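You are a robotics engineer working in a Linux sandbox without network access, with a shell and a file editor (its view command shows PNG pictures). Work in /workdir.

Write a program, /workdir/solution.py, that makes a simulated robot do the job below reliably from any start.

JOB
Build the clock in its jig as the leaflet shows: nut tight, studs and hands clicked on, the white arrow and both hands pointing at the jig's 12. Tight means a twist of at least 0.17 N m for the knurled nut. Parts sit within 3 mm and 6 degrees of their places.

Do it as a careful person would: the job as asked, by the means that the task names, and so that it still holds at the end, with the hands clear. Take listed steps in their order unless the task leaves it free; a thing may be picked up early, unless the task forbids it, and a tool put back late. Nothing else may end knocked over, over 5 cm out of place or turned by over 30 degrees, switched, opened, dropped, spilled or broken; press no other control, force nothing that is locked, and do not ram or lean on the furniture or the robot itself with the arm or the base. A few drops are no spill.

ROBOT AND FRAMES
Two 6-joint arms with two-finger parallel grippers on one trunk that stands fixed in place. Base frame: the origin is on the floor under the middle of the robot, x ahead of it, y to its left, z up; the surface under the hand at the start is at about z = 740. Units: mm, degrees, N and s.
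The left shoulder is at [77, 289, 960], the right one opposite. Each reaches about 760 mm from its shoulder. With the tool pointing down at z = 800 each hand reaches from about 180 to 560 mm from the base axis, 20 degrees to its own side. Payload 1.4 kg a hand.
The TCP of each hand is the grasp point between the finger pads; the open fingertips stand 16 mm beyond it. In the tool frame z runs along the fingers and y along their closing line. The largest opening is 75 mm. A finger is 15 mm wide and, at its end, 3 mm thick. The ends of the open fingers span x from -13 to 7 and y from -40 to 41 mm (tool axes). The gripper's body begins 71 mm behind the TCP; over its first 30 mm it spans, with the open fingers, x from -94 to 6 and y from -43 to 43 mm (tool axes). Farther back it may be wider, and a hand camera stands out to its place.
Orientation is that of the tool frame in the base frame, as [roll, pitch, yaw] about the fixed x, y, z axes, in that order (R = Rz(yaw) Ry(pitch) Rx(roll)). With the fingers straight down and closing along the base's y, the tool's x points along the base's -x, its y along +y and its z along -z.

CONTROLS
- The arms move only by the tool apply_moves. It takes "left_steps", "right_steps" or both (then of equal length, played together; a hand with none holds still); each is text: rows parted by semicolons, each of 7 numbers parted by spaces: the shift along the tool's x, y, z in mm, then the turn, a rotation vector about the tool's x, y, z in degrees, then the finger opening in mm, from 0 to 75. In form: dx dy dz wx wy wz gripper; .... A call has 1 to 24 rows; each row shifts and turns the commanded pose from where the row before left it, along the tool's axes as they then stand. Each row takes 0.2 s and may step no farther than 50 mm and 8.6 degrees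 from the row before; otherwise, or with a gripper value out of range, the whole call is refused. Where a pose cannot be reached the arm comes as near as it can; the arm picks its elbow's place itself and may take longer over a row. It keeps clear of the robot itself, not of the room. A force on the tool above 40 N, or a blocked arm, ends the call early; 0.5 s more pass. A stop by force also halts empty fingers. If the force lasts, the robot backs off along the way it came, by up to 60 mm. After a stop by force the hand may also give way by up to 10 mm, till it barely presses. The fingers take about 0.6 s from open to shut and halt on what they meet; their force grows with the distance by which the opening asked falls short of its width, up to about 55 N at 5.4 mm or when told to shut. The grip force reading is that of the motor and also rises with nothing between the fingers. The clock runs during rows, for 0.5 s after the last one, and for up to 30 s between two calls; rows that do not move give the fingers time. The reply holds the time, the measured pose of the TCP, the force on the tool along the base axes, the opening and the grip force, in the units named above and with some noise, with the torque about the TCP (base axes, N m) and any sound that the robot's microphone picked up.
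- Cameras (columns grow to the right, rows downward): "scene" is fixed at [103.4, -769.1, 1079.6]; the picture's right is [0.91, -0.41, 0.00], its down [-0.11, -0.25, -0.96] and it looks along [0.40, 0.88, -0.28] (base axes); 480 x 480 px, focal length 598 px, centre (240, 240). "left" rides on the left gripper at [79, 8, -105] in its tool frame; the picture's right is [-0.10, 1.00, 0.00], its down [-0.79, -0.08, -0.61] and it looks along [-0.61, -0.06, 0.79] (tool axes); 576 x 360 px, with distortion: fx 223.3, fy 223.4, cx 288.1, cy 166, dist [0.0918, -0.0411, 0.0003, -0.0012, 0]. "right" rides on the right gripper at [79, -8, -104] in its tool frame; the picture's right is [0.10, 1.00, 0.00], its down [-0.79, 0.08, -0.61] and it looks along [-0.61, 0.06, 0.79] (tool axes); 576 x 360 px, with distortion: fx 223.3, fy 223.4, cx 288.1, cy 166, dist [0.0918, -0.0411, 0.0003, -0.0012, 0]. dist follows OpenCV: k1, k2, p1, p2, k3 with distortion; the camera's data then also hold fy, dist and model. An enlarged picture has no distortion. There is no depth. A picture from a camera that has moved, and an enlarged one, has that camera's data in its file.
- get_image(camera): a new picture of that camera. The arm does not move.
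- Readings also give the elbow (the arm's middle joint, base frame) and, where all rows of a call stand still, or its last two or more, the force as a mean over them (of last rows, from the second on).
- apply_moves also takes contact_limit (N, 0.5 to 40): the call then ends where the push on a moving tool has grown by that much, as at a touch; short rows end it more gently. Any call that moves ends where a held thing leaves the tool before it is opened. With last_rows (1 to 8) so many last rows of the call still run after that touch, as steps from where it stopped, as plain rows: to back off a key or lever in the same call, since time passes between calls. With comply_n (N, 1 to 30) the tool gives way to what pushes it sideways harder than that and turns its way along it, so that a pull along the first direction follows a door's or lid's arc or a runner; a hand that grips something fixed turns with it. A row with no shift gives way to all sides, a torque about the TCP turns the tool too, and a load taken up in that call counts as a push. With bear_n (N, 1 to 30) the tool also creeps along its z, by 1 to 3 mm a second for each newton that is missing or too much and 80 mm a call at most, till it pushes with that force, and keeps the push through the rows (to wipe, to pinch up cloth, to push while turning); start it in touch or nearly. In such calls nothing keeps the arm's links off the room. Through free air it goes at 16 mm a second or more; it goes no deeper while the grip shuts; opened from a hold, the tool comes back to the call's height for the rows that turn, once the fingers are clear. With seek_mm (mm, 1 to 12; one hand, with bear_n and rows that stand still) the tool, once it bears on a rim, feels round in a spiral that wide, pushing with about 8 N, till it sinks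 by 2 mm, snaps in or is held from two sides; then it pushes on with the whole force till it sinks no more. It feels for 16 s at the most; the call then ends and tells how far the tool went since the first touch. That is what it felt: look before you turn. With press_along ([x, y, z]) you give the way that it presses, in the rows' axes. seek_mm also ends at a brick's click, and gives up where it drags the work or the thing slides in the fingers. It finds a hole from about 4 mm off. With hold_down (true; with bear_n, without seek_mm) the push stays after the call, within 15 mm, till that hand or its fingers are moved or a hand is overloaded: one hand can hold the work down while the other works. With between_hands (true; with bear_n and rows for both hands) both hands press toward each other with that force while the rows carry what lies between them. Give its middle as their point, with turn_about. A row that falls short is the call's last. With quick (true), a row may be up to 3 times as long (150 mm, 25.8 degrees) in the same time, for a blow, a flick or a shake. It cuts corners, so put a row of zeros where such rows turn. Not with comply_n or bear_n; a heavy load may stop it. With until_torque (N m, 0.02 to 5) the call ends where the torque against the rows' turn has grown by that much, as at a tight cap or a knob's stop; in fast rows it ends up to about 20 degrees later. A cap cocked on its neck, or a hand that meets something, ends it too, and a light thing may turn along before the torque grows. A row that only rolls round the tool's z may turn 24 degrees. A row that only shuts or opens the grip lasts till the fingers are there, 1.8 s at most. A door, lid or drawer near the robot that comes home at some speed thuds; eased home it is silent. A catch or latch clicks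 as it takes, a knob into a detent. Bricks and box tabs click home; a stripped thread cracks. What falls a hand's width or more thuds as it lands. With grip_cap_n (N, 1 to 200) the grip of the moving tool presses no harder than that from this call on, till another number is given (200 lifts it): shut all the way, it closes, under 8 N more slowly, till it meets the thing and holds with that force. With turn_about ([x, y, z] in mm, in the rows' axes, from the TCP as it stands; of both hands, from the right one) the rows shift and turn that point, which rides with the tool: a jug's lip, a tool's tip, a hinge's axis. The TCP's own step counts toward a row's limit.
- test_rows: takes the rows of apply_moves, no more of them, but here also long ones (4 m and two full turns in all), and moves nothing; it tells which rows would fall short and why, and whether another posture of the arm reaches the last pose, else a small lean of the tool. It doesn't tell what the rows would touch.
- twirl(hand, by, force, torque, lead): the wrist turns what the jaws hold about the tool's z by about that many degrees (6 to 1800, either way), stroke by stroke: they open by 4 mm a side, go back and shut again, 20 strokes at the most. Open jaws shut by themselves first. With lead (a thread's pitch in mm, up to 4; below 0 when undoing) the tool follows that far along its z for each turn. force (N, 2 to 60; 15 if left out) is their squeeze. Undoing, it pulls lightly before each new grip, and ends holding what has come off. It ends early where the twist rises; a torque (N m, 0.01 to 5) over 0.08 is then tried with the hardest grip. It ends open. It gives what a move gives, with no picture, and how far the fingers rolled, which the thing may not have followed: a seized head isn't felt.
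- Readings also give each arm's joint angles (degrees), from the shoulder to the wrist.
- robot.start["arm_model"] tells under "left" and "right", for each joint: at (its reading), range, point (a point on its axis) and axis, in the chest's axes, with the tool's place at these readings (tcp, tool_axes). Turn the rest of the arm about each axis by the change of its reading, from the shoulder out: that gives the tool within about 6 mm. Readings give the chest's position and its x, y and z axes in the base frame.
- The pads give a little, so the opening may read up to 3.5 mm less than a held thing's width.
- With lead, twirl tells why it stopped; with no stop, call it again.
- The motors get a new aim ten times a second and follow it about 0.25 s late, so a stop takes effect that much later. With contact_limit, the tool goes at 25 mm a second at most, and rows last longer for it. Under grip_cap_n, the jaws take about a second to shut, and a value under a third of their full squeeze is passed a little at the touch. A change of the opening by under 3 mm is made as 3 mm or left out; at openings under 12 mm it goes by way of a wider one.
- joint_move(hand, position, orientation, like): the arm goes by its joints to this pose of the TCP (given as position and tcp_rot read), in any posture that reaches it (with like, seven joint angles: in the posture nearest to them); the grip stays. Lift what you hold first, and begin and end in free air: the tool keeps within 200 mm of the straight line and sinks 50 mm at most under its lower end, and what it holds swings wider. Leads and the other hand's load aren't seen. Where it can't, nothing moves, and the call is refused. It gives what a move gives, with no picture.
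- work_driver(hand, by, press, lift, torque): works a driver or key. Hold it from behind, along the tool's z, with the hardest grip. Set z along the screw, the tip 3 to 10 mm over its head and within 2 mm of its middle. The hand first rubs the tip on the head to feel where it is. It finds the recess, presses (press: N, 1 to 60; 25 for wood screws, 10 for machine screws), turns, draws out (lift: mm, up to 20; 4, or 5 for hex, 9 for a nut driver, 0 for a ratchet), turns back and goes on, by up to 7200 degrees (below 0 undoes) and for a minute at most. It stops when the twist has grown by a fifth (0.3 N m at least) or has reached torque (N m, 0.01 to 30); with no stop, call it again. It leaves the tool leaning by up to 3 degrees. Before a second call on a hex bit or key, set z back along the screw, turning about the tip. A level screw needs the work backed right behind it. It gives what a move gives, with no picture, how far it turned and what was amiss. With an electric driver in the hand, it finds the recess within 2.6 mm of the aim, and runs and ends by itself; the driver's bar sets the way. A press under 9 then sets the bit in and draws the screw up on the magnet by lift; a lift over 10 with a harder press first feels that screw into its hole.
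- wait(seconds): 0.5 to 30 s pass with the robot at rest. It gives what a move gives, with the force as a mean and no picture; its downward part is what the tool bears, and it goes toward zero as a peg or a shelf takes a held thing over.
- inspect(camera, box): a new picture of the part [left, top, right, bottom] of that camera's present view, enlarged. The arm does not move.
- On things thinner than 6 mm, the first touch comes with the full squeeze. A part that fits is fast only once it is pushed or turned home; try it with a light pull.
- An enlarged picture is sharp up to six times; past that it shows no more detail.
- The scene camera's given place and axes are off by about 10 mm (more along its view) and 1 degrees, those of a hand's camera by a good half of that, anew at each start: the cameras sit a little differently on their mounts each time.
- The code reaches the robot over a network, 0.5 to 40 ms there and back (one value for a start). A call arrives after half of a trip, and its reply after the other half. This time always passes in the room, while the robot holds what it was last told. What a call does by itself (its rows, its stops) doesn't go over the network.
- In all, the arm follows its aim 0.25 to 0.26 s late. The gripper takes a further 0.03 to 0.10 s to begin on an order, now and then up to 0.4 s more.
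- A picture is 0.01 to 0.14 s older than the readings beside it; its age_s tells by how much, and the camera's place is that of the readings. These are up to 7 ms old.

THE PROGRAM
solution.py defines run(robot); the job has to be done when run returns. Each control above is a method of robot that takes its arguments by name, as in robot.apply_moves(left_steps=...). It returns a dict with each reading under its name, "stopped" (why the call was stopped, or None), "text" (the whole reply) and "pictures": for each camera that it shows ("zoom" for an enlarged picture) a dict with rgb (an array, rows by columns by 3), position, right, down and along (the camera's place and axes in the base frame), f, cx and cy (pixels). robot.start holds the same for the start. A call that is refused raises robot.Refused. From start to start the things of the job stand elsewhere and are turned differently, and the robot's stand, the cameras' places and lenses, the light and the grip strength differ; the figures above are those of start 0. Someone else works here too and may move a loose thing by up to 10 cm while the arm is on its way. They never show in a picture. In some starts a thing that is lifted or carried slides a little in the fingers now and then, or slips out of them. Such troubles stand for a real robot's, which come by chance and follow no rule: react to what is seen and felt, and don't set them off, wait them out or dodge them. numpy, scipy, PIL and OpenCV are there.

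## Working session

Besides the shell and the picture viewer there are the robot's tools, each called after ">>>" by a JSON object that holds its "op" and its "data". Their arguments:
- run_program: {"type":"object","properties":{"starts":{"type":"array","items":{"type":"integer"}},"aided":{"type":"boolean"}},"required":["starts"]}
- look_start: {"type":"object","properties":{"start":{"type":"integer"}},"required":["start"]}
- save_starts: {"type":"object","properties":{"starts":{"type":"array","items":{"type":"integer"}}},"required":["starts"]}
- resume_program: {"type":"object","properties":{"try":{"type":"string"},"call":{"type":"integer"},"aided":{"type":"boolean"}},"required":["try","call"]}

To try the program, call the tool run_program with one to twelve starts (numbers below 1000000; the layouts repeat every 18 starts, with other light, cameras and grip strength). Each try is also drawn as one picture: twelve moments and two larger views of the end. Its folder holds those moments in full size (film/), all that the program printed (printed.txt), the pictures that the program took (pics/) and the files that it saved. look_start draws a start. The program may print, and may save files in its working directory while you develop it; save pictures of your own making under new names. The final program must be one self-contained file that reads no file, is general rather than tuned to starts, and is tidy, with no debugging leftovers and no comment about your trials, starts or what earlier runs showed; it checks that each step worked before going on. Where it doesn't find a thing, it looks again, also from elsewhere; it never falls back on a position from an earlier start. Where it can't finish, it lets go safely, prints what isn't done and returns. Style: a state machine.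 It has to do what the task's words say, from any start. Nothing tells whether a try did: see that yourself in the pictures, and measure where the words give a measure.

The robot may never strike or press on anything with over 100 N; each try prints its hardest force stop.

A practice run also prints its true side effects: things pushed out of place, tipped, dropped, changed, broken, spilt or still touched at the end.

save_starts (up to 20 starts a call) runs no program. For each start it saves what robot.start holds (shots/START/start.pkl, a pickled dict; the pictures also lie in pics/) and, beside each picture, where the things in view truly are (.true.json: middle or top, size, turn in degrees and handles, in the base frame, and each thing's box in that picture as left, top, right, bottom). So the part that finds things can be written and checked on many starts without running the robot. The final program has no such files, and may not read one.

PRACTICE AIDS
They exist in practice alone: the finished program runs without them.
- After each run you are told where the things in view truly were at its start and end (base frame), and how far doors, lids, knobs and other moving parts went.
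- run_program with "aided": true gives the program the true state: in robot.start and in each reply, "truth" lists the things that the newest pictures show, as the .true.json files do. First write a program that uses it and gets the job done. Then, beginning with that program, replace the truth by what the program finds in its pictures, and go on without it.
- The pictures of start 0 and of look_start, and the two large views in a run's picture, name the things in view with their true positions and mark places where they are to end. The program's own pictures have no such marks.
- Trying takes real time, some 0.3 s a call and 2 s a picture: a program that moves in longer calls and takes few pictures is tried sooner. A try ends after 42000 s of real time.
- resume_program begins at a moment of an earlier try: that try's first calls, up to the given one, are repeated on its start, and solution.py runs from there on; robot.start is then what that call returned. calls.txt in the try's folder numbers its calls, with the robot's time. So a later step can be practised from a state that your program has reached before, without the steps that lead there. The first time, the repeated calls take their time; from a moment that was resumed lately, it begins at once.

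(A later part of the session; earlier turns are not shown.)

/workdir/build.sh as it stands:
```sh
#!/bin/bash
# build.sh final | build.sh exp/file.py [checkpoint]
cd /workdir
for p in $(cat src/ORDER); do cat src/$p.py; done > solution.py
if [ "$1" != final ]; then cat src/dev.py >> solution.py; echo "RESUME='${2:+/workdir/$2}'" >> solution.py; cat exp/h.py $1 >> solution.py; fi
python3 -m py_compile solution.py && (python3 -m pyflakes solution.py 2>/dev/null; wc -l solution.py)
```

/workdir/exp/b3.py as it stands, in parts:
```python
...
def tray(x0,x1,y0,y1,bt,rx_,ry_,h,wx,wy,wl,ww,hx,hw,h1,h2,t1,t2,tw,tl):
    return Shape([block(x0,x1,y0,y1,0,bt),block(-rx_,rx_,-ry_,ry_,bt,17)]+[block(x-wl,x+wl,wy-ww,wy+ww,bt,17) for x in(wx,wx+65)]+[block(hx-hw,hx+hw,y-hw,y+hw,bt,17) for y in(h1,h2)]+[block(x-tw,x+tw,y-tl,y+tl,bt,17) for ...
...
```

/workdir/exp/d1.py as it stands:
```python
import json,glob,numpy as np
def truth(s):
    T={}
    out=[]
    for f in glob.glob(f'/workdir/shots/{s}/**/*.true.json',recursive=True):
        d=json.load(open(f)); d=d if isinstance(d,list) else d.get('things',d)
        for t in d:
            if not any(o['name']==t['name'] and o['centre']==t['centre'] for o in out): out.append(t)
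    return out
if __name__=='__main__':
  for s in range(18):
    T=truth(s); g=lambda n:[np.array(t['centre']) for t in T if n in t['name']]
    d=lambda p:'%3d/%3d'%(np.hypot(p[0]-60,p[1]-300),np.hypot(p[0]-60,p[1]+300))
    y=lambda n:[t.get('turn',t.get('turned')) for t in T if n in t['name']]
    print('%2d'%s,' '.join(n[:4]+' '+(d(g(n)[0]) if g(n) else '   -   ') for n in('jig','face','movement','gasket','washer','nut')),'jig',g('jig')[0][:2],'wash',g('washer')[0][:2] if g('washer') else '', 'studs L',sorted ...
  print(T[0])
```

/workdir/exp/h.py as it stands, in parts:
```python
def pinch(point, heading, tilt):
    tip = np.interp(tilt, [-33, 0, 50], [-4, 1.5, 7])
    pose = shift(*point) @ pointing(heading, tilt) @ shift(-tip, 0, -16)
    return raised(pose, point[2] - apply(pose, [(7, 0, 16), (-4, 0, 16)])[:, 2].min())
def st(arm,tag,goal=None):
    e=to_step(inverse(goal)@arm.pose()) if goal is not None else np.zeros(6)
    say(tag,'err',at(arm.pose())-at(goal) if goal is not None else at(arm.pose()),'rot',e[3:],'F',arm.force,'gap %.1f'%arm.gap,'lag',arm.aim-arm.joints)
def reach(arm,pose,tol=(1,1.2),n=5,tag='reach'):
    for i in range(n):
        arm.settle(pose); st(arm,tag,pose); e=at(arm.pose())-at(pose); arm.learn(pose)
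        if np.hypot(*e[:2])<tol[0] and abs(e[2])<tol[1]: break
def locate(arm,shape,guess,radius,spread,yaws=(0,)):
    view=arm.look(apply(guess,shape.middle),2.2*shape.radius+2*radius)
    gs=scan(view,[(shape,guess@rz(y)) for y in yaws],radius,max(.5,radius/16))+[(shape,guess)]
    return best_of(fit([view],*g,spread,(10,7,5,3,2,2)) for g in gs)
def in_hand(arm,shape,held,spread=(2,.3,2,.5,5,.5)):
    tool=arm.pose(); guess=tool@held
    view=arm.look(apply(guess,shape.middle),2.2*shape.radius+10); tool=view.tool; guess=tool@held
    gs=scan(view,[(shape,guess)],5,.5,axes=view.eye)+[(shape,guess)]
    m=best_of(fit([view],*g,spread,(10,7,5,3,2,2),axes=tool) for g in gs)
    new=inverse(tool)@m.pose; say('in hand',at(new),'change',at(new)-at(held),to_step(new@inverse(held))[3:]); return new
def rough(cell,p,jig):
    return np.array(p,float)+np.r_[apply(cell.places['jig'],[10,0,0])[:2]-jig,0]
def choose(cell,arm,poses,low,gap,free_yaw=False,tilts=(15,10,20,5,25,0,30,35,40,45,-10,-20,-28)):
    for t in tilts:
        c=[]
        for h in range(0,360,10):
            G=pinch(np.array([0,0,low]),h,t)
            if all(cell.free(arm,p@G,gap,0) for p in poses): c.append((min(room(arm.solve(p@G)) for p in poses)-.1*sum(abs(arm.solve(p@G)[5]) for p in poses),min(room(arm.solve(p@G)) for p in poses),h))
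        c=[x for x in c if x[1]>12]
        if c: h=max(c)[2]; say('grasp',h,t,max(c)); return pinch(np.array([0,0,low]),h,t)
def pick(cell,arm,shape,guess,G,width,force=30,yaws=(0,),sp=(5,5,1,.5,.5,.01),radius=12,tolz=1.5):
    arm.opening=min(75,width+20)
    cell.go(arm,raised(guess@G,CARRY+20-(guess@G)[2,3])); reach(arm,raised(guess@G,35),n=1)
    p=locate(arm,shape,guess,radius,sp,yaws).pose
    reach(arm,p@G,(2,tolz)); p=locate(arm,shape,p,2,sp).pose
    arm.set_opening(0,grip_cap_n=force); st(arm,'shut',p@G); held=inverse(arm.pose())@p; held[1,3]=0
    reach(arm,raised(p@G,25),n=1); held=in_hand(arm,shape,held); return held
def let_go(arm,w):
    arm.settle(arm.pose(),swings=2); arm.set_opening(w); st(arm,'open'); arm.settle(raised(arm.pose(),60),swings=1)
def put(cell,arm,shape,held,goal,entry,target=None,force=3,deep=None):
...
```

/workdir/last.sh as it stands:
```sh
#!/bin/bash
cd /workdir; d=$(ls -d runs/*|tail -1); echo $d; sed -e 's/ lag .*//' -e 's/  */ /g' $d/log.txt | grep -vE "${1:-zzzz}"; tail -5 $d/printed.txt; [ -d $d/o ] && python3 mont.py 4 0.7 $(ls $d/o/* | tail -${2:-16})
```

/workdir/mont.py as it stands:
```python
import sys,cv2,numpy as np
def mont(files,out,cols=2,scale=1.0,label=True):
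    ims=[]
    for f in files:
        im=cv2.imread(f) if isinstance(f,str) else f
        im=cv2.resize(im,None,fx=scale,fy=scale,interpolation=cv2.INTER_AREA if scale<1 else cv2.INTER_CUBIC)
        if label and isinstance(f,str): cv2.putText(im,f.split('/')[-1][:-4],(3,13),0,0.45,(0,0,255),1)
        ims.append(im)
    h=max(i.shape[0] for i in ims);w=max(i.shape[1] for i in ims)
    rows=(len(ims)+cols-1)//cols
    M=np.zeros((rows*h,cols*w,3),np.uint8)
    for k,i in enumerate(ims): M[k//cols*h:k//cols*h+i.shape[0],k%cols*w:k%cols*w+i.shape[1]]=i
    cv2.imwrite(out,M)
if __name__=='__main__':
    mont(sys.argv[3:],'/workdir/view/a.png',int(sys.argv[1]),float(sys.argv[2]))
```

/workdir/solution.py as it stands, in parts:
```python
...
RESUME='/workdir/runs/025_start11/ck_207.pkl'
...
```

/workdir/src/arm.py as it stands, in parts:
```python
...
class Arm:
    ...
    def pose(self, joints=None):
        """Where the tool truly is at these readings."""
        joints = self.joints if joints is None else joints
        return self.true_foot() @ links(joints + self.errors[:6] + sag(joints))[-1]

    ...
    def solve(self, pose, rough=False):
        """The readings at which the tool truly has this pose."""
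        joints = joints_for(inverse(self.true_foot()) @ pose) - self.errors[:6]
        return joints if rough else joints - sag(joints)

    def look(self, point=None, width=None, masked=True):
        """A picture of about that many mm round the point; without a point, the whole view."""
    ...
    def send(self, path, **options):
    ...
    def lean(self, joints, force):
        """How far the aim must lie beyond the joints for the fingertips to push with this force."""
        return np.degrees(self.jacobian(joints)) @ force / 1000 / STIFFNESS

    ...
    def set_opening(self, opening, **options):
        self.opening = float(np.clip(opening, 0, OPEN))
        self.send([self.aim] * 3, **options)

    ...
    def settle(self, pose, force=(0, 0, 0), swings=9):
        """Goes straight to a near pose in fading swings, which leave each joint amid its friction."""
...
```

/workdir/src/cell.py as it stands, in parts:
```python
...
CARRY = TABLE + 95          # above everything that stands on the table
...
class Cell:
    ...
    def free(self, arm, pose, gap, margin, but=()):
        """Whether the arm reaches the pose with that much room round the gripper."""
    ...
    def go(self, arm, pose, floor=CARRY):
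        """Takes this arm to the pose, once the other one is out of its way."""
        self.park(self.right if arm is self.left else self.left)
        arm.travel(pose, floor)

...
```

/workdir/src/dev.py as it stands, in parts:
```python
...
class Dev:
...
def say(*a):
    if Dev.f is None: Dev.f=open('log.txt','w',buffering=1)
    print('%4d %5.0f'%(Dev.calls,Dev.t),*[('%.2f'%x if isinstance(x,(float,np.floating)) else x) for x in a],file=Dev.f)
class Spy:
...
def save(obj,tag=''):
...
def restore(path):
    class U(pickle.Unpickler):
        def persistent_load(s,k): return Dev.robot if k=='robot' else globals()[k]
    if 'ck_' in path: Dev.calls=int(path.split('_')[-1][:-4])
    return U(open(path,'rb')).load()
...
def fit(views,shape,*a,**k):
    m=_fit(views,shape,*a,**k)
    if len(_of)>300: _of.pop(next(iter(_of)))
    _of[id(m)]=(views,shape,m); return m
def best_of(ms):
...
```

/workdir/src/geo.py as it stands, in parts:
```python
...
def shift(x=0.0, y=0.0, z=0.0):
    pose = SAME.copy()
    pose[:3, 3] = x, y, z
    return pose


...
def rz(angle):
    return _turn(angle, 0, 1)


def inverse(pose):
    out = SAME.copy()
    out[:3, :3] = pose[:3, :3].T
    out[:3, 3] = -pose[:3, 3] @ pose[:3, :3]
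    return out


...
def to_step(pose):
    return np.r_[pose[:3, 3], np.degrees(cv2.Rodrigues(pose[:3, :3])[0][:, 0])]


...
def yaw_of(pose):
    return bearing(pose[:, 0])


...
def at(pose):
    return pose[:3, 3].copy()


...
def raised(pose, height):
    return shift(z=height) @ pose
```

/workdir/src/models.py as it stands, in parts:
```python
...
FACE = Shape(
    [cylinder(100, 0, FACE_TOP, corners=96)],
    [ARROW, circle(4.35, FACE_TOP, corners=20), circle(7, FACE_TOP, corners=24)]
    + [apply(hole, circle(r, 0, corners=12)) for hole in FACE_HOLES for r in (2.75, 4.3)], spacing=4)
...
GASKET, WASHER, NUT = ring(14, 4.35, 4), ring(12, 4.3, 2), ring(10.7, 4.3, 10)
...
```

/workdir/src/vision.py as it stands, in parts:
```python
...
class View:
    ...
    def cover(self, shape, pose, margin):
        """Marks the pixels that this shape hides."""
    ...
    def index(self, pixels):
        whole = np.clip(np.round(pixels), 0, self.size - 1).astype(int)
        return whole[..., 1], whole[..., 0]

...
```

```bash
cd /workdir && sed -i "s/'middle'/'centre'/g" exp/d1.py && python3 exp/d1.py
```

```text
 0 jig 485/635 face 472/894 move 743/385 gask 664/354 wash 631/290 nut 709/549 jig [518. 140.] wash [ 348. -262.] studs L [433, 475, 560, 626]
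 1 jig 412/676 face 418/925 move 520/516 gask 531/315 wash 497/261 nut 563/495 jig [468. 240.] wash [ 274. -149.] studs L [221, 394, 440, 490]
 2 jig 568/742 face 526/902 move 689/627 gask 683/447 wash 644/383 nut 702/584 jig [618. 190.] wash [ 436. -224.] studs L [406, 551, 582, 645]
 3 jig 477/609 face 416/837 move 603/522 gask 699/343 wash 670/278 nut 733/501 jig [502. 119.] wash [ 338. -310.] studs L [373, 534, 594, 678]
 4 jig 369/615 face 409/884 move 707/363 gask 588/306 wash 558/245 nut 589/447 jig [416. 202.] wash [ 288. -210.] studs L [328, 396, 500, 553]
 5 jig 568/742 face 529/947 move 807/483 gask 675/452 wash 634/388 nut 701/588 jig [618. 190.] wash [ 438. -210.] studs L [431, 489, 576, 642]
 6 jig 508/656 face 452/930 move 828/535 gask 623/365 wash 589/302 nut 623/487 jig [544. 144.] wash [ 350. -213.] studs L [320, 474, 520, 581]
 7 jig 519/705 face 534/957 move 654/619 gask 643/403 wash 606/340 nut 680/575 jig [568. 190.] wash [ 388. -210.] studs L [382, 484, 542, 604]
 8 jig 373/673 face 451/936 move 499/548 gask 538/336 wash 503/281 nut 571/516 jig [432. 262.] wash [ 295. -145.] studs L [287, 401, 435, 529]
 9 jig 468/716 face 530/984 move 675/669 gask 605/417 wash 564/356 nut 624/568 jig [525. 245.] wash [ 388. -160.] studs L [362, 461, 505, 575]
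10 jig 522/715 face 510/947 move 670/663 gask 643/403 wash 606/340 nut 680/575 jig [573. 199.] wash [ 388. -210.] studs L [372, 463, 550, 605]
11 jig 392/567 face 369/860 move 520/452 gask 629/254 wash 607/189 nut 570/386 jig [418. 140.] wash [ 248. -278.] studs L [286, 399, 522, 580]
12 jig 475/672 face 434/910 move 739/575 gask 614/354 wash 580/292 nut 588/492 jig [522. 188.] wash [ 338. -210.] studs L [382, 449, 511, 572]
13 jig 380/594 face 361/857 move 467/455 gask 610/246 wash 587/182 nut 574/398 jig [419. 174.] wash [ 238. -260.] studs L [293, 446, 503, 562]
14 jig 457/778 face 547/1019 move 639/677 gask 570/430 wash 526/374 nut 605/598 jig [517. 330.] wash [ 385. -114.] studs L [286, 442, 475, 544]
15 jig 408/717 face 463/944 move 225/663 gask 504/356 wash 466/305 nut 525/502 jig [468. 290.] wash [ 294. -104.] studs L [242, 354, 406, 479]
16 jig 477/544 face 412/817 move 782/322 gask 699/343 wash 670/278 nut 722/521 jig [471.  57.] wash [ 338. -310.] studs L [315, 541, 582, 654]
17 jig 519/705 face 516/947 move 347/558 gask 643/403 wash 606/340 nut 698/606 jig [568. 190.] wash [ 388. -210.] studs L [380, 480, 542, 622]
{'name': 'clock jig', 'centre': [568.0, 190.0, 764.0], 'size': [200.0, 240.0, 48.0], 'yaw': -90.0, 'tilt': 0, 'foot_top_z': [740.0, 788.0], 'box': [258, 213, 355, 266]}
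```

```bash
cd /workdir && cat > exp/f9.py <<'E'
def flat_pick(cell,arm,shape,guess,G,width,force=30,sp=(5,5,1,.5,.5,.01),radius=12,down=2):
    arm.opening=min(75,width+16)
    cell.go(arm,raised(guess@G,CARRY+20-(guess@G)[2,3])); reach(arm,raised(guess@G,25),n=1)
    p=locate(arm,shape,guess,radius,sp).pose
    reach(arm,raised(p@G,3),n=1); arm.settle(p@G,(0,0,-down),5); st(arm,'touch',p@G); p=locate(arm,shape,p,2,sp).pose
    arm.set_opening(0,grip_cap_n=force); st(arm,'shut',p@G); held=inverse(arm.pose())@p; held[1,3]=0
    assert abs(arm.gap-width+1.5)<3.5
    reach(arm,raised(p@G,25),n=1); held=in_hand(arm,shape,held); return held
def run(robot):
    r=Spy(robot); cell,f=restore(RESUME); L,R=cell.arms; jig=cell.places['jig']; tray=cell.places['tray']; cell.places['face']=f
    w=tray@shift(-27,-122,17)
    G=pinch(np.array([0,0,-4]),0,15)
    held=pick(cell,R,WASHER,w,G,24,20,tolz=2.5)
    goal=shift(400,-20,740)@rz(40)
    cell.go(R,raised(goal@inverse(held),60)); reach(R,raised(goal@inverse(held),8),n=1); R.settle(raised(goal@inverse(held),4),(0,0,-1),4); let_go(R,40)
    w=locate(R,WASHER,goal,8,(5,5,.1,.1,.1,.01)).pose
    G=choose(cell,L,[raised(w,1),raised(f,7)@rz(-yaw_of(f)+80)],0,40)
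    held=flat_pick(cell,L,WASHER,w,G,24,20)
    save((cell,f,held),'washer held')
    goal=raised(f,6)@rz(-yaw_of(f)+80)
    def target(goal,held):
        v=L.look(at(f),260); v.cover(WASHER,L.pose()@held,2)
        g=best_of([fit([v],FACE,f,[3,3,1,.3,.3,1],(10,8,6,4,3,2,2))]).pose
        return shift(*(at(g)-at(f)))@goal
    put(cell,L,WASHER,held,goal,13,target,2); let_go(L,40)
    locate(L,WASHER,goal,3,(2,2,1,1,1,.01))
    save((cell,f),'washer')
E
./build.sh exp/f9.py runs/026_start11/ck_270.pkl
```

```text
1011 solution.py
```

>>> {"op": "resume_program", "data": {"try": "026_start11", "call": 270}}

```text
start 11: the program crashed; ended at 508 s after 0 calls; force stops 0; side effects: ck dial is still touched; picture: runs/027_start11/film.png
truly, at the start (base frame, mm): clock jig middle [418.0, 140.0, 764.0], turned -90.0 degrees; clock movement middle [440.0, -55.0, 777.0], turned -9.0 degrees; rubber gasket middle [313.0, -276.0, 759.0], turned -89.0 degrees; poured clock face middle [369.0, 503.0, 782.0], turned -93.0 degrees; brass washer middle [248.0, -278.0, 758.0], turned -89.0 degrees; knurled nut middle [415.0, -147.0, 754.0], turned -13.0 degrees; quarter stud middle [200.0, -62.0, 757.0], turned -65.0 degrees; hour stud middle [272.0, -133.0, 759.0], turned -89.0 degrees; hour stud middle [317.0, -176.0, 759.0], turned -89.0 degrees; quarter stud middle [193.0, -254.0, 748.0], turned 29.0 degrees; hour stud middle [290.0, -27.0, 746.0], turned 146.0 degrees; hour stud middle [192.0, 46.0, 746.0], turned 169.0 degrees; quarter stud middle [273.0, -177.0, 759.0], turned -89.0 degrees; hour stud middle [318.0, -220.0, 759.0], turned -89.0 degrees; hour stud middle [274.0, 19.0, 746.0], turned -139.0 degrees; quarter stud middle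 [316.0, -132.0, 759.0], turned -89.0 degrees
truly, at the end (base frame, mm): clock jig middle [418.0, 140.0, 764.0], turned -90.0 degrees; clock movement middle [416.0, 141.0, 790.0], turned -90.0 degrees; poured clock face middle [408.0, 142.0, 785.0], turned -89.0 degrees; brass washer middle [248.0, -278.0, 758.0], turned -89.0 degrees; knurled nut middle [415.0, -147.0, 754.0], turned -13.0 degrees; quarter stud middle [200.0, -62.0, 757.0], turned -65.0 degrees; hour stud middle [272.0, -133.0, 759.0], turned -89.0 degrees; hour stud middle [317.0, -176.0, 759.0], turned -89.0 degrees; quarter stud middle [193.0, -254.0, 748.0], turned 29.0 degrees; hour stud middle [290.0, -27.0, 746.0], turned 146.0 degrees; hour stud middle [192.0, 46.0, 746.0], turned 169.0 degrees; quarter stud middle [273.0, -177.0, 759.0], turned -89.0 degrees; hour stud middle [318.0, -220.0, 759.0], turned -89.0 degrees; hour stud middle [274.0, 19.0, 746.0], turned -139.0 degrees; quarter stud middle [316.0, -132.0, 759.0], turned -89.0 degrees; hour stud middle [266.0, -30.0, 746.0], turned -39.0 degrees
Traceback (most recent call last):
  File "solution.py", line 994, in run
    r=Spy(robot); cell,f=restore(RESUME); L,R=cell.arms; jig=cell.places['jig']; tray=cell.places['tray']; cell.places['face']=f
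                         ~~~~~~~^^^^^^^^
  File "solution.py", line 898, in restore
    return U(open(path,'rb')).load()
             ~~~~^^^^^^^^^^^
FileNotFoundError: [Errno 2] No such file or directory: '/workdir/runs/026_start11/ck_270.pkl'
```

```bash
cd /workdir && ./last.sh zzz 12
```

```text
runs/027_start11
                         ~~~~~~~^^^^^^^^
  File "solution.py", line 898, in restore
    return U(open(path,'rb')).load()
             ~~~~^^^^^^^^^^^
FileNotFoundError: [Errno 2] No such file or directory: '/workdir/runs/026_start11/ck_270.pkl'sed: can't read runs/027_start11/log.txt: No such file or directory
```

```bash
cd /workdir && ./build.sh exp/f9.py runs/026_start11/ck_273.pkl
```

```text
1011 solution.py
```

>>> {"op": "resume_program", "data": {"try": "026_start11", "call": 273}}

```text
start 11: the program crashed; ended at 522 s after 5 calls; force stops 0; side effects: none; picture: runs/028_start11/film.png
truly, at the start (base frame, mm): clock jig middle [418.0, 140.0, 764.0], turned -90.0 degrees; clock movement middle [440.0, -55.0, 777.0], turned -9.0 degrees; rubber gasket middle [313.0, -276.0, 759.0], turned -89.0 degrees; poured clock face middle [369.0, 503.0, 782.0], turned -93.0 degrees; brass washer middle [248.0, -278.0, 758.0], turned -89.0 degrees; knurled nut middle [415.0, -147.0, 754.0], turned -13.0 degrees; quarter stud middle [200.0, -62.0, 757.0], turned -65.0 degrees; hour stud middle [272.0, -133.0, 759.0], turned -89.0 degrees; hour stud middle [317.0, -176.0, 759.0], turned -89.0 degrees; quarter stud middle [193.0, -254.0, 748.0], turned 29.0 degrees; hour stud middle [290.0, -27.0, 746.0], turned 146.0 degrees; hour stud middle [192.0, 46.0, 746.0], turned 169.0 degrees; quarter stud middle [273.0, -177.0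, 759.0], turned -89.0 degrees; hour stud middle [318.0, -220.0, 759.0], turned -89.0 degrees; hour stud middle [274.0, 19.0, 746.0], turned -139.0 degrees; quarter stud middle [316.0, -132.0, 759.0], turned -89.0 degrees
truly, at the end (base frame, mm): clock jig middle [418.0, 140.0, 764.0], turned -90.0 degrees; clock movement middle [416.0, 141.0, 790.0], turned -90.0 degrees; poured clock face middle [408.0, 141.0, 785.0], turned -89.0 degrees; brass washer middle [248.0, -278.0, 758.0], turned -89.0 degrees; knurled nut middle [415.0, -147.0, 754.0], turned -13.0 degrees; quarter stud middle [200.0, -62.0, 757.0], turned -65.0 degrees; hour stud middle [272.0, -133.0, 759.0], turned -89.0 degrees; hour stud middle [317.0, -176.0, 759.0], turned -89.0 degrees; quarter stud middle [193.0, -254.0, 748.0], turned 29.0 degrees; hour stud middle [290.0, -27.0, 746.0], turned 146.0 degrees; hour stud middle [192.0, 46.0, 746.0], turned 169.0 degrees; quarter stud middle [273.0, -177.0, 759.0], turned -89.0 degrees; hour stud middle [318.0, -220.0, 759.0], turned -89.0 degrees; hour stud middle [274.0, 19.0, 746.0], turned -139.0 degrees; quarter stud middle [316.0, -132.0, 759.0], turned -89.0 degrees; hour stud middle [266.0, -30.0, 746.0], turned -39.0 degrees
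Traceback (most recent call last):
  File "solution.py", line 997, in run
    held=pick(cell,R,WASHER,w,G,24,20,tolz=2.5)
  File "solution.py", line 958, in pick
    cell.go(arm,raised(guess@G,CARRY+20-(guess@G)[2,3])); reach(arm,raised(guess@G,35),n=1)
    ~~~~~~~^^^^^^^^^^^^^^^^^^^^^^^^^^^^^^^^^^^^^^^^^^^^^
  File "solution.py", line 770, in go
    arm.travel(pose, floor)
    ~~~~~~~~~~^^^^^^^^^^^^^
  File "solution.py", line 634, in travel
    self.send(path + [goal, goal])
    ~~~~~~~~~^^^^^^^^^^^^^^^^^^^^^
  File "solution.py", line 593, in send
    raise Trouble(f"the {self.side} arm was stopped: {reply['stopped'] or 'out of reach'}")
<run_path>.Trouble: the right arm was stopped: out of reach
```

```bash
cd /workdir && ./last.sh zzz 12
```

```text
runs/028_start11
 277 521 >> apply_moves right hand out of reach, approached as far as the arm can: row 10 (row 10: the arm would meet the robot's body; short by 23.0 mm and 5.0 degrees)
    self.send(path + [goal, goal])
    ~~~~~~~~~^^^^^^^^^^^^^^^^^^^^^
  File "solution.py", line 593, in send
    raise Trouble(f"the {self.side} arm was stopped: {reply['stopped'] or 'out of reach'}")
<run_path>.Trouble: the right arm was stopped: out of reach
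```

```bash
cd /workdir && python3 - <<'E'
s=open('exp/f9.py').read()
s=s.replace("G=pinch(np.array([0,0,-4]),0,15)","G=next(G for G in (pinch(np.array([0,0,-4]),0,t) for t in (0,-5,-10,-15)) if all(cell.free(R,raised(w@G,z),44,0) for z in (0,30,60)))")
open('exp/f9.py','w').write(s)
E
./build.sh exp/f9.py runs/026_start11/ck_273.pkl
```

```text
1011 solution.py
```

>>> {"op": "resume_program", "data": {"try": "026_start11", "call": 273}}

```text
start 11: the program ran to its end; ended at 608 s after 48 calls; force stops 0; side effects: none; picture: runs/029_start11/film.png
truly, at the start (base frame, mm): clock jig middle [418.0, 140.0, 764.0], turned -90.0 degrees; clock movement middle [440.0, -55.0, 777.0], turned -9.0 degrees; rubber gasket middle [313.0, -276.0, 759.0], turned -89.0 degrees; poured clock face middle [369.0, 503.0, 782.0], turned -93.0 degrees; brass washer middle [248.0, -278.0, 758.0], turned -89.0 degrees; knurled nut middle [415.0, -147.0, 754.0], turned -13.0 degrees; quarter stud middle [200.0, -62.0, 757.0], turned -65.0 degrees; hour stud middle [272.0, -133.0, 759.0], turned -89.0 degrees; hour stud middle [317.0, -176.0, 759.0], turned -89.0 degrees; quarter stud middle [193.0, -254.0, 748.0], turned 29.0 degrees; hour stud middle [290.0, -27.0, 746.0], turned 146.0 degrees; hour stud middle [192.0, 46.0, 746.0], turned 169.0 degrees; quarter stud middle [273.0, -177.0, 759.0], turned -89.0 degrees; hour stud middle [318.0, -220.0, 759.0], turned -89.0 degrees; hour stud middle [274.0, 19.0, 746.0], turned -139.0 degrees; quarter stud middle [316.0, -132.0, 759.0], turned -89.0 degrees
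truly, at the end (base frame, mm): clock jig middle [418.0, 140.0, 764.0], turned -90.0 degrees; clock movement middle [415.0, 141.0, 790.0], turned -90.0 degrees; poured clock face middle [408.0, 141.0, 785.0], turned -89.0 degrees; brass washer middle [408.0, 141.0, 789.0], turned -10.0 degrees; knurled nut middle [415.0, -147.0, 754.0], turned -13.0 degrees; hour stud middle [272.0, -133.0, 759.0], turned -89.0 degrees; hour stud middle [317.0, -176.0, 759.0], turned -89.0 degrees; hour stud middle [290.0, -27.0, 746.0], turned 146.0 degrees; quarter stud middle [273.0, -177.0, 759.0], turned -89.0 degrees; hour stud middle [318.0, -220.0, 759.0], turned -89.0 degrees; hour stud middle [274.0, 19.0, 746.0], turned -139.0 degrees; quarter stud middle [316.0, -132.0, 759.0], turned -89.0 degrees; hour stud middle [266.0, -30.0, 746.0], turned -39.0 degrees; hour stud middle [274.0, -221.0, 759.0], turned -89.0 degrees; hour hand middle [399.0, -229.0, 761.0], turned -89.0 degrees; minute hand middle [411.0, -282.0, 761.0], turned -89.0 degrees
```

```bash
cd /workdir && ./last.sh zzz 12
```

```text
runs/029_start11
 279 526 reach err [-1.19 0.32 -0.76] rot [ 0.11 0.24 -0.28] F [ 0.2 -0.4 0.4] gap 44.1
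 280 526 see locate WASHER 0.70/1.00 [ 240.8 -273.3 756.6] yaw 1.9 lean 0.1
 281 530 reach err [ 0.21 -0.29 0.38] rot [ 0.01 -0.04 0.22] F [ 0.7 -0.6 0.1] gap 44.1
 282 530 see locate WASHER 0.59/1.00 [ 241.3 -273.8 756.5] yaw 1.9 lean 0.4
 283 533 shut err [-0.41 0.53 0.48] rot [ 0. -0.3 0.12] F [-0.52 -0.11 0.14] gap 23.1
 284 536 reach err [-0.32 -0.66 0.13] rot [0.02 0.03 0.02] F [-0.7 -0.5 -0.1] gap 23.1
 285 536 see in_hand WASHER 0.57/0.74 [ 241. -274.3 781.2] yaw 2.1 lean 1.1
 285 536 in hand [ 0.55 -0.01 12.7 ] change [-0.06 -0.01 -0.16] [ 0.01 0.36 -0. ]
 288 546 reach err [-1.9 -2.4 -1.91] rot [-0.04 0.52 0.1 ] F [-3.3 -3.2 0.1] gap 23.1
 291 550 open err [405. -14.68 763.11] rot [0. 0. 0.] F [-1.36 -1.38 0.4 ] gap 40.2
 293 552 see locate WASHER 0.68/1.00 [402.9 -15.1 740. ] yaw 40.0 lean 0.0
 293 552 grasp 270 15 (np.float64(56.15640797835494), np.float64(58.25480681124733), 270)
 300 572 reach err [-1.66 1.13 0.43] rot [-0.01 0.43 -0.06] F [-1. 0.7 -0.4] gap 39.9
 301 572 see locate WASHER 0.40/1.00 [402.8 -11.7 740.2] yaw 40.0 lean 0.3
 302 576 reach err [-0.09 -0.28 -0.81] rot [ 0.13 -0.12 -0.07] F [-1.1 1.1 0.2] gap 39.9
 303 578 touch err [ 0.7 -0.76 0.18] rot [ 0.12 -0.52 -0.06] F [-1.8 1. 2.2] gap 39.9
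 304 578 see locate WASHER 0.51/1.00 [403.2 -12.3 738.8] yaw 40.0 lean 0.0
 305 580 shut err [-0.13 -0.59 1.62] rot [ 0.02 -0.62 0.04] F [ 0.23 -0.14 1.67] gap 22.0
 306 584 reach err [-0.48 1.03 -1.12] rot [-0.01 -0.11 0.12] F [-1.7 0.8 0.1] gap 22.0
 307 584 see in_hand WASHER 0.44/0.78 [403.2 -11.4 761. ] yaw 40.0 lean 0.2
 307 584 in hand [ 4.05 -0.04 18.37] change [-0.34 -0.04 -0.01] [ 0.13 -0.67 -0.04]
 307 584 == checkpoint washer held real 43 cpu 1
 311 594 reach err [-0.77 -0.21 -0.62] rot [-0.05 0. 0.18] F [-1.3 0.6 -0.2] gap 22.0
 312 594 see in_hand WASHER 0.67/0.76 [395.6 146.8 808.9] yaw 79.8 lean 1.9
 312 594 in hand [ 3.35 -0.1 18.81] change [-0.69 -0.06 0.44] [0. 2.06 0.01]
 313 594 see target FACE 0.84/0.62 [396.2 148.8 781.7] yaw 1.9 lean 0.0
 314 597 reach err [ 0.17 -0.12 -0.45] rot [-0.02 0.07 -0.03] F [ 0.2 -0.4 0. ] gap 22.0
 315 599 land err [-0.79 -1.03 8.32] rot [ 0.01 0.13 -0.22] F [-0.8 -0.5 -0.8] gap 22.0
 316 602 down err [-0.03 -0.53 -0.53] rot [ 0.19 0.15 -0.04] F [ 1.2 -1.4 2.7] gap 22.0
 317 602 see in_hand WASHER 0.50/0.76 [396.6 148.2 786.5] yaw 80.0 lean 1.8
 317 602 in hand [ 3.17 -0.12 19.32] change [-0.18 -0.02 0.51] [-0.06 1.67 0.01]
 319 605 open err [394.51 148.95 807.32] rot [0. 0. 0.] F [-0.63 0.21 0.18] gap 40.2
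 321 608 see locate WASHER 0.51/1.00 [394.2 148.3 788.7] yaw 80.0 lean 0.8
 321 608 == checkpoint washer real 74 cpu 2
```

```bash
cd /workdir
python3 - <<'E'
s=open('exp/f9.py').read()
open('exp/h.py','a').write(s[:s.index('def run')]+'''
def tr(name,look=None):
    if look is not None: look.look()
    return [(t['centre'],t['yaw'],t.get('tilt'),{k:v for k,v in t.items() if k not in('name','centre','yaw','tilt','size','box','foot_top_z')}) for t in Dev.last.get('truth',[]) if name in t['name']]
''')
E
cat > exp/g1.py <<'E'
def run(robot):
    r=Spy(robot); cell,f=restore(RESUME); L,R=cell.arms; jig=cell.places['jig']; cell.places['face']=f
    n=shift(*rough(cell,(415,-147,749),(418,140)))
    goal=shift(*at(f))@shift(z=8)@rz(60)
    G=choose(cell,L,[n,goal],2,40,tilts=(20,25,30,35))
    held=pick(cell,L,NUT,n,G,22,30)
    save((cell,f,held),'nut held')
    def target(goal,held):
        v=L.look(at(f),260); v.cover(NUT,L.pose()@held,2)
        g=best_of([fit([v],FACE,f,[3,3,1,.3,.3,1],(10,8,6,4,3,2,2))]).pose
        return shift(*(at(g)-at(f)))@goal
    held,goal=put(cell,L,NUT,held,raised(goal,10),9,target,2,deep=5); say(tr('nut',L))
    save((cell,f,held,goal),'nut on')
    for a in range(-15,-76,-15):
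        T=goal@rz(a)@inverse(held); L.settle(T,(0,0,-3),4); st(L,'turned %d'%a,T); say(L.torque,tr('nut',L))
    save((cell,f,held,goal),'nut turned')
E
./build.sh exp/g1.py runs/029_start11/ck_321.pkl
```

```text
1012 solution.py
```

>>> {"op": "resume_program", "data": {"try": "029_start11", "call": 321, "aided": true}}

```text
start 11: the program crashed; ended at 645 s after 15 calls; force stops 1, the hardest at 40 N; side effects: none; picture: runs/030_start11/film.png
truly, at the start (base frame, mm): clock jig middle [418.0, 140.0, 764.0], turned -90.0 degrees; clock movement middle [440.0, -55.0, 777.0], turned -9.0 degrees; rubber gasket middle [313.0, -276.0, 759.0], turned -89.0 degrees; poured clock face middle [369.0, 503.0, 782.0], turned -93.0 degrees; brass washer middle [248.0, -278.0, 758.0], turned -89.0 degrees; knurled nut middle [415.0, -147.0, 754.0], turned -13.0 degrees; quarter stud middle [200.0, -62.0, 757.0], turned -65.0 degrees; hour stud middle [272.0, -133.0, 759.0], turned -89.0 degrees; hour stud middle [317.0, -176.0, 759.0], turned -89.0 degrees; quarter stud middle [193.0, -254.0, 748.0], turned 29.0 degrees; hour stud middle [290.0, -27.0, 746.0], turned 146.0 degrees; hour stud middle [192.0, 46.0, 746.0], turned 169.0 degrees; quarter stud middle [273.0, -177.0, 759.0], turned -89.0 degrees; hour stud middle [318.0, -220.0, 759.0], turned -89.0 degrees; hour stud middle [274.0, 19.0, 746.0], turned -139.0 degrees; quarter stud middle [316.0, -132.0, 759.0], turned -89.0 degrees
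truly, at the end (base frame, mm): clock jig middle [418.0, 140.0, 764.0], turned -90.0 degrees; clock movement middle [415.0, 141.0, 790.0], turned -90.0 degrees; poured clock face middle [408.0, 141.0, 785.0], turned -89.0 degrees; brass washer middle [408.0, 141.0, 789.0], turned -10.0 degrees; knurled nut middle [462.0, -195.0, 754.0], turned -25.0 degrees; hour stud middle [272.0, -133.0, 759.0], turned -89.0 degrees; hour stud middle [317.0, -176.0, 759.0], turned -89.0 degrees; hour stud middle [290.0, -27.0, 746.0], turned 146.0 degrees; quarter stud middle [273.0, -177.0, 759.0], turned -89.0 degrees; hour stud middle [318.0, -220.0, 759.0], turned -89.0 degrees; hour stud middle [274.0, 19.0, 746.0], turned -139.0 degrees; quarter stud middle [316.0, -132.0, 759.0], turned -89.0 degrees; hour stud middle [266.0, -30.0, 746.0], turned -39.0 degrees; hour stud middle [274.0, -221.0, 759.0], turned -89.0 degrees; hour hand middle [399.0, -229.0, 761.0], turned -89.0 degrees; minute hand middle [411.0, -282.0, 761.0], turned -89.0 degrees
Traceback (most recent call last):
  File "solution.py", line 1008, in run
    held,goal=put(cell,L,NUT,held,raised(goal,10),9,target,2,deep=5); say(tr('nut',L))
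              ~~~^^^^^^^^^^^^^^^^^^^^^^^^^^^^^^^^^^^^^^^^^^^^^^^^^^^
  File "solution.py", line 966, in put
    arm.settle(raised(arm.pose(),CARRY+40-arm.pose()[2,3]),swings=1)
    ~~~~~~~~~~^^^^^^^^^^^^^^^^^^^^^^^^^^^^^^^^^^^^^^^^^^^^^^^^^^^^^^
  File "solution.py", line 649, in settle
    self.send([start + (goal - start) * min(1, (i + lead + 1) / (lead + 1))
    ~~~~~~~~~^^^^^^^^^^^^^^^^^^^^^^^^^^^^^^^^^^^^^^^^^^^^^^^^^^^^^^^^^^^^^^
  File "solution.py", line 593, in send
    raise Trouble(f"the {self.side} arm was stopped: {reply['stopped'] or 'out of reach'}")
<run_path>.Trouble: the left arm was stopped: stopped in row 22 (left hand): the force on the tool passed its limit at 40 N (the readings are from after the stop); the commanded pose is now the measured one
```

```bash
cd /workdir && ./last.sh zzz 12
```

```text
runs/030_start11
 321 0 grasp 300 20 (np.float64(22.143866485515574), np.float64(25.319858692702752), 300)
 325 619 reach err [-1.59 -0.59 -1.5 ] rot [ 0.06 0.14 -0.04] F [ 2.4 -2.7 0.5] gap 43.0
 326 619 see locate NUT 0.07/1.00 [ 402.6 -151.7 749. ] yaw 0.0 lean 0.0
 327 624 reach err [ 1.11 -0.06 2.05] rot [-0.07 -0.05 0.08] F [ 1.6 -0.9 -0.4] gap 43.0
 328 627 reach err [ 2.7 -1.88 2.95] rot [-0.24 -0.64 -0. ] F [-0.9 2. -0.9] gap 43.0
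 329 630 reach err [-1.36 1.65 -1.58] rot [-0. 0.43 -0.02] F [-2.6 3.3 -0.1] gap 43.0
 330 632 reach err [ 0.3 0.5 -1.45] rot [ 0.19 0.03 -0.02] F [-0.5 0.9 0.7] gap 43.0
 331 632 see locate NUT 0.08/1.00 [ 402.6 -150.6 749.1] yaw 0.0 lean 0.0
 332 635 shut err [ 0.75 -1.51 -1.48] rot [ 0.1 -0.2 0.09] F [ 1.05 -1.43 0.73] gap 0.3
 333 639 reach err [ 2.14 -2.78 7. ] rot [-0.12 -0.88 0.1 ] F [-2.9 1.9 0.5] gap 0.3
 334 639 see in_hand NUT 0.12/0.52 [ 402.2 -155.7 785. ] yaw 0.1 lean 0.2
 334 639 in hand [ 3.52 -3.71 14.93] change [-2.39 -3.71 -2.03] [ 0.03 0.49 -0.01]
 334 639 == checkpoint nut held real 103 cpu 1
 335 644 >> apply_moves stops so far: 1, the hardest at 40 N | stopped in row 22 (left hand): the force on the tool passed its limit at 40 N (the readings are from after the stop); the commanded pose is now the measured one
 336 645 >> joint_move stops so far: 1, the hardest at 40 N
               + swing * (-1) ** i * min(1, 1 - i / swings) for i in range(-lead, swings + 1)])
               ^^^^^^^^^^^^^^^^^^^^^^^^^^^^^^^^^^^^^^^^^^^^^^^^^^^^^^^^^^^^^^^^^^^^^^^^^^^^^^^^
  File "solution.py", line 593, in send
    raise Trouble(f"the {self.side} arm was stopped: {reply['stopped'] or 'out of reach'}")
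<run_path>.Trouble: the left arm was stopped: stopped in row 22 (left hand): the force on the tool passed its limit at 40 N (the readings are from after the stop); the commanded pose is now the measured one
```

```bash
cd /workdir
python3 - <<'E'
s=open('exp/g1.py').read()
s=s.replace("""    n=shift(*rough(cell,(415,-147,749),(418,140)))
""","""    n=shift(*rough(cell,(415,-147,749),(418,140)))
    G=pinch(np.array([0,0,2]),10,10)
    cell.go(R,raised(n@G,90)); reach(R,raised(n@G,40),n=1); c=tr('nut',R)[0][0]; n=shift(*rough(cell,(c[0],c[1],749),(418,140)))
    held=pick(cell,R,NUT,n,G,22,30); goal=shift(400,-20,740)@rz(30)
    cell.go(R,raised(goal@inverse(held),60)); reach(R,raised(goal@inverse(held),8),n=1); R.settle(goal@inverse(held),(0,0,-1),4); let_go(R,40)
    n=locate(R,NUT,goal,8,(5,5,.1,.1,.1,.01)).pose; n=shift(*at(n))
""").replace("tilts=(20,25,30,35)","tilts=(15,20,25,30,35)")
open('exp/g1.py','w').write(s)
E
./build.sh exp/g1.py runs/029_start11/ck_321.pkl
```

```text
1017 solution.py
```

>>> {"op": "resume_program", "data": {"try": "029_start11", "call": 321, "aided": true}}

```text
start 11: the program ran to its end; ended at 714 s after 58 calls; force stops 0; side effects: ck nut is still touched; picture: runs/031_start11/film.png
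truly, at the start (base frame, mm): clock jig middle [418.0, 140.0, 764.0], turned -90.0 degrees; clock movement middle [440.0, -55.0, 777.0], turned -9.0 degrees; rubber gasket middle [313.0, -276.0, 759.0], turned -89.0 degrees; poured clock face middle [369.0, 503.0, 782.0], turned -93.0 degrees; brass washer middle [248.0, -278.0, 758.0], turned -89.0 degrees; knurled nut middle [415.0, -147.0, 754.0], turned -13.0 degrees; quarter stud middle [200.0, -62.0, 757.0], turned -65.0 degrees; hour stud middle [272.0, -133.0, 759.0], turned -89.0 degrees; hour stud middle [317.0, -176.0, 759.0], turned -89.0 degrees; quarter stud middle [193.0, -254.0, 748.0], turned 29.0 degrees; hour stud middle [290.0, -27.0, 746.0], turned 146.0 degrees; hour stud middle [192.0, 46.0, 746.0], turned 169.0 degrees; quarter stud middle [273.0, -177.0, 759.0], turned -89.0 degrees; hour stud middle [318.0, -220.0, 759.0], turned -89.0 degrees; hour stud middle [274.0, 19.0, 746.0], turned -139.0 degrees; quarter stud middle [316.0, -132.0, 759.0], turned -89.0 degrees
truly, at the end (base frame, mm): clock jig middle [418.0, 140.0, 764.0], turned -90.0 degrees; clock movement middle [415.0, 141.0, 790.0], turned -90.0 degrees; poured clock face middle [408.0, 141.0, 785.0], turned -89.0 degrees; brass washer middle [408.0, 141.0, 789.0], turned -10.0 degrees; knurled nut middle [407.0, 141.0, 801.0], turned -10.0 degrees; quarter stud middle [200.0, -62.0, 757.0], turned -65.0 degrees; hour stud middle [272.0, -133.0, 759.0], turned -89.0 degrees; hour stud middle [317.0, -176.0, 759.0], turned -89.0 degrees; quarter stud middle [193.0, -254.0, 748.0], turned 29.0 degrees; hour stud middle [290.0, -27.0, 746.0], turned 146.0 degrees; hour stud middle [192.0, 46.0, 746.0], turned 169.0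 degrees; quarter stud middle [273.0, -177.0, 759.0], turned -89.0 degrees; hour stud middle [318.0, -220.0, 759.0], turned -89.0 degrees; hour stud middle [274.0, 19.0, 746.0], turned -139.0 degrees; quarter stud middle [316.0, -132.0, 759.0], turned -89.0 degrees; hour stud middle [266.0, -30.0, 746.0], turned -39.0 degrees
```

```bash
cd /workdir && ./last.sh zzz 12
```

```text
runs/031_start11
 326 621 reach err [-2.35 -0.72 -1.43] rot [ 0.21 0.37 -0.06] F [ 0.3 -0.9 0.2] gap 40.2
 330 628 reach err [-1.35 -0.3 -0.13] rot [ 0.17 0.42 -0.13] F [-0.5 -0.6 0. ] gap 43.0
 331 628 see locate NUT 0.66/1.00 [ 453.9 -188.7 748.5] yaw -0.0 lean 0.2
 332 632 reach err [-0.02 0.75 0.35] rot [-0.31 -0.26 0.07] F [ 0.8 0.6 -0.9] gap 43.0
 333 632 see locate NUT 0.64/1.00 [ 454.2 -189.1 748.7] yaw -0.0 lean 0.2
 334 634 shut err [-0.43 0.83 -0.01] rot [-0.33 -0.23 0.07] F [ 0.27 0.18 -0.02] gap 20.3
 335 637 reach err [-0.19 -1.05 -0.45] rot [ 0.06 0.17 -0.03] F [-0.4 -0.3 -1. ] gap 20.3
 336 637 see in_hand NUT 0.67/0.65 [ 453.7 -190.3 773.6] yaw -0.0 lean 0.7
 336 637 in hand [ 2.97 -0.07 18.33] change [ 0.09 -0.07 -0.42] [-0.19 0.18 0.04]
 339 645 reach err [-1.68 -0.94 -1.25] rot [-0.01 0.31 -0.01] F [-1. -0.8 -0.4] gap 20.3
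 342 650 open err [399.3 -20.02 759.81] rot [0. 0. 0.] F [0.31 0.37 0.01] gap 40.2
 344 652 see locate NUT 0.57/1.00 [398.6 -20.5 740. ] yaw 30.0 lean 0.0
 344 652 grasp 310 15 (np.float64(54.057416076256295), np.float64(58.03506469701517), 310)
 351 671 reach err [-1.19 -0.22 -1.8 ] rot [0.13 0.2 0.06] F [-1.1 0.5 0.2] gap 43.0
 352 671 see locate NUT 0.42/1.00 [398.2 -17.1 739.8] yaw 0.0 lean 0.0
 353 675 reach err [-0.42 -0.05 1.31] rot [ 0.07 -0.07 -0.13] F [-1.4 1.9 0.7] gap 43.0
 354 675 see locate NUT 0.39/1.00 [398.4 -17.7 739.2] yaw 0.0 lean 0.1
 355 677 shut err [-0.43 0.49 2.03] rot [-0.01 -0.22 -0.21] F [-1.35 1.09 0.21] gap 21.0
 356 680 reach err [ 0.12 1.41 -1.11] rot [-0.14 0.3 -0.13] F [ 0.4 -0.4 0.1] gap 21.0
 357 680 see in_hand NUT 0.49/0.72 [399.3 -16.5 761. ] yaw -0.0 lean 1.1
 357 680 in hand [ 4. -0.01 20.48] change [ 0.11 -0.01 -0.53] [-0.09 0.47 0.02]
 357 680 == checkpoint nut held real 46 cpu 1
 361 692 reach err [-0.46 -0. -0.74] rot [-0.11 -0.04 0.19] F [ 0. -0.3 0.6] gap 21.0
 362 692 see in_hand NUT 0.68/0.71 [394.8 147. 816.9] yaw 59.8 lean 0.3
 362 692 in hand [ 4.04 -0.07 20.39] change [ 0.04 -0.06 -0.09] [-0.1 -0.14 0.03]
 363 692 see target FACE 0.79/0.63 [396. 148.2 782. ] yaw 1.8 lean 0.1
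 364 695 reach err [-1.17 0.67 -1.59] rot [-0.13 0.32 -0.01] F [ 0.9 -0.2 -0.7] gap 21.0
 365 697 reach err [-2.05 0.98 -0.72] rot [-0.27 0.44 0.18] F [0.6 1.1 0.4] gap 21.0
 366 700 land err [-1.52 1.26 4.47] rot [-0.01 0.63 -0.04] F [ 0.1 -0.8 -0.3] gap 21.0
 367 703 down err [-0.55 -1.21 -3.79] rot [ 0.13 0.18 -0.11] F [ 0.3 0. -1.6] gap 21.0
 368 703 see in_hand NUT 0.61/0.71 [395.3 146.8 795.7] yaw 60.1 lean 0.1
 368 703 in hand [ 3.94 -0.06 20.51] change [-0.09 0.01 0.12] [-0.1 -0.15 0.03]
 369 703 [([407.0, 140.0, 801.0], 64.0, 0, {}), ([411.0, -282.0, 761.0], -89.0, 0, {})]
 369 703 == checkpoint nut on real 75 cpu 2
 370 705 turned -15 err [-0.52 0.4 -4.36] rot [-0.01 -0.04 -0.35] F [-0.4 0.1 -1.4] gap 21.0
 371 705 [ 0.01 -0.02 0. ] [([407.0, 141.0, 801.0], 49.0, 0, {}), ([411.0, -282.0, 761.0], -89.0, 0, {})]
 372 707 turned -30 err [-0.5 -0.1 -4.4] rot [-0.03 0.03 -0.19] F [-0.8 0.3 -0.7] gap 21.0
 373 707 [ 0.01 -0.06 -0.01] [([407.0, 141.0, 801.0], 34.0, 0, {}), ([411.0, -282.0, 761.0], -89.0, 0, {})]
 374 709 turned -45 err [-0.4 0.68 -4.18] rot [ 0.11 -0.01 -0.18] F [-0.3 -0.2 -1.2] gap 21.0
 375 709 [-0.04 0. -0.01] [([407.0, 141.0, 801.0], 19.0, 0, {}), ([411.0, -282.0, 761.0], -89.0, 0, {})]
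 376 711 turned -60 err [-0.76 -0.3 -4.5 ] rot [ 0.17 0.05 -0.08] F [-0.1 0.9 0.3] gap 21.0
 377 711 [ 0.01 -0.02 -0.04] [([407.0, 141.0, 801.0], 5.0, 0, {})]
 378 714 turned -75 err [-0.32 0.46 -4.51] rot [ 0.19 0.08 -0.17] F [1.2 0.8 0.3] gap 21.0
 379 714 [ 0.06 -0.09 0.02] [([407.0, 141.0, 801.0], -10.0, 0, {})]
 379 714 == checkpoint nut turned real 103 cpu 2
```

```bash
cd /workdir && cat > exp/g2.py <<'E'
def run(robot):
    r=Spy(robot); cell,f,held,goal=restore(RESUME); L,R=cell.arms; jig=cell.places['jig']
    goal=raised(goal,-7)
    T=goal@rz(-75)@inverse(held); L.settle(T,(0,0,-3),6); st(L,'down',T); say(L.torque,tr('knurled',L))
    L.settle(L.pose(),swings=2); L.set_opening(36); say('open',tr('knurled',L)); save((cell,f,held,goal),'nut loose')
    for k in range(8):
        n=locate(L,NUT,goal,3,(2,2,1.5,.1,.1,.01)).pose
        P=lambda a: shift(*at(goal))@pinch(np.array([0,0,2]),a-22,10)
        L.send([L.solve(P(a))+L.bias for a in np.linspace(-60,80,15)]); reach(L,P(80),n=2)
        L.set_opening(0,grip_cap_n=20); st(L,'shut',P(80))
        A=np.linspace(80,-80,22)
        for part in (A[:8],A[8:15],A[15:]):
            qs=[L.solve(P(a)) for a in part]
            L.send([q+L.bias+L.lean(q,[0,0,-2]) for q in qs]); st(L,'turned',P(part[-1])); say(L.torque,tr('knurled',L),tr('face'),tr('washer'),tr('movement'))
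        slip=abs(to_step(inverse(P(-80))@L.pose())[5]); tq=L.torque[2]
        L.settle(L.pose(),swings=2); L.set_opening(36)
        save((cell,f,held,goal),'stroke')
        if abs(tq)>.15: break
E
./build.sh exp/g2.py runs/031_start11/ck_379.pkl
```

```text
1014 solution.py
```

>>> {"op": "resume_program", "data": {"try": "031_start11", "call": 379, "aided": true}}

```text
start 11: the program ran to its end; ended at 894 s after 112 calls; force stops 0; side effects: none; picture: runs/032_start11/film.png
truly, at the start (base frame, mm): clock jig middle [418.0, 140.0, 764.0], turned -90.0 degrees; clock movement middle [440.0, -55.0, 777.0], turned -9.0 degrees; rubber gasket middle [313.0, -276.0, 759.0], turned -89.0 degrees; poured clock face middle [369.0, 503.0, 782.0], turned -93.0 degrees; brass washer middle [248.0, -278.0, 758.0], turned -89.0 degrees; knurled nut middle [415.0, -147.0, 754.0], turned -13.0 degrees; quarter stud middle [200.0, -62.0, 757.0], turned -65.0 degrees; hour stud middle [272.0, -133.0, 759.0], turned -89.0 degrees; hour stud middle [317.0, -176.0, 759.0], turned -89.0 degrees; quarter stud middle [193.0, -254.0, 748.0], turned 29.0 degrees; hour stud middle [290.0, -27.0, 746.0], turned 146.0 degrees; hour stud middle [192.0, 46.0, 746.0], turned 169.0 degrees; quarter stud middle [273.0, -177.0, 759.0], turned -89.0 degrees; hour stud middle [318.0, -220.0, 759.0], turned -89.0 degrees; hour stud middle [274.0, 19.0, 746.0], turned -139.0 degrees; quarter stud middle [316.0, -132.0, 759.0], turned -89.0 degrees
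truly, at the end (base frame, mm): clock jig middle [418.0, 140.0, 764.0], turned -90.0 degrees; clock movement middle [416.0, 141.0, 790.0], turned -90.0 degrees; poured clock face middle [409.0, 141.0, 785.0], turned -88.0 degrees; brass washer middle [408.0, 141.0, 789.0], turned -9.0 degrees; knurled nut middle [408.0, 141.0, 797.0], turned 158.0 degrees; hour stud middle [272.0, -133.0, 759.0], turned -89.0 degrees; hour stud middle [317.0, -176.0, 759.0], turned -89.0 degrees; hour stud middle [290.0, -27.0, 746.0], turned 146.0 degrees; hour stud middle [192.0, 46.0, 746.0], turned 169.0 degrees; quarter stud middle [273.0, -177.0, 759.0], turned -89.0 degrees; hour stud middle [318.0, -220.0, 759.0], turned -89.0 degrees; hour stud middle [274.0, 19.0, 746.0], turned -139.0 degrees; quarter stud middle [316.0, -132.0, 759.0], turned -89.0 degrees; hour stud middle [266.0, -30.0, 746.0], turned -39.0 degrees; hour stud middle [274.0, -221.0, 759.0], turned -89.0 degrees; hour hand middle [399.0, -229.0, 761.0], turned -89.0 degrees
```

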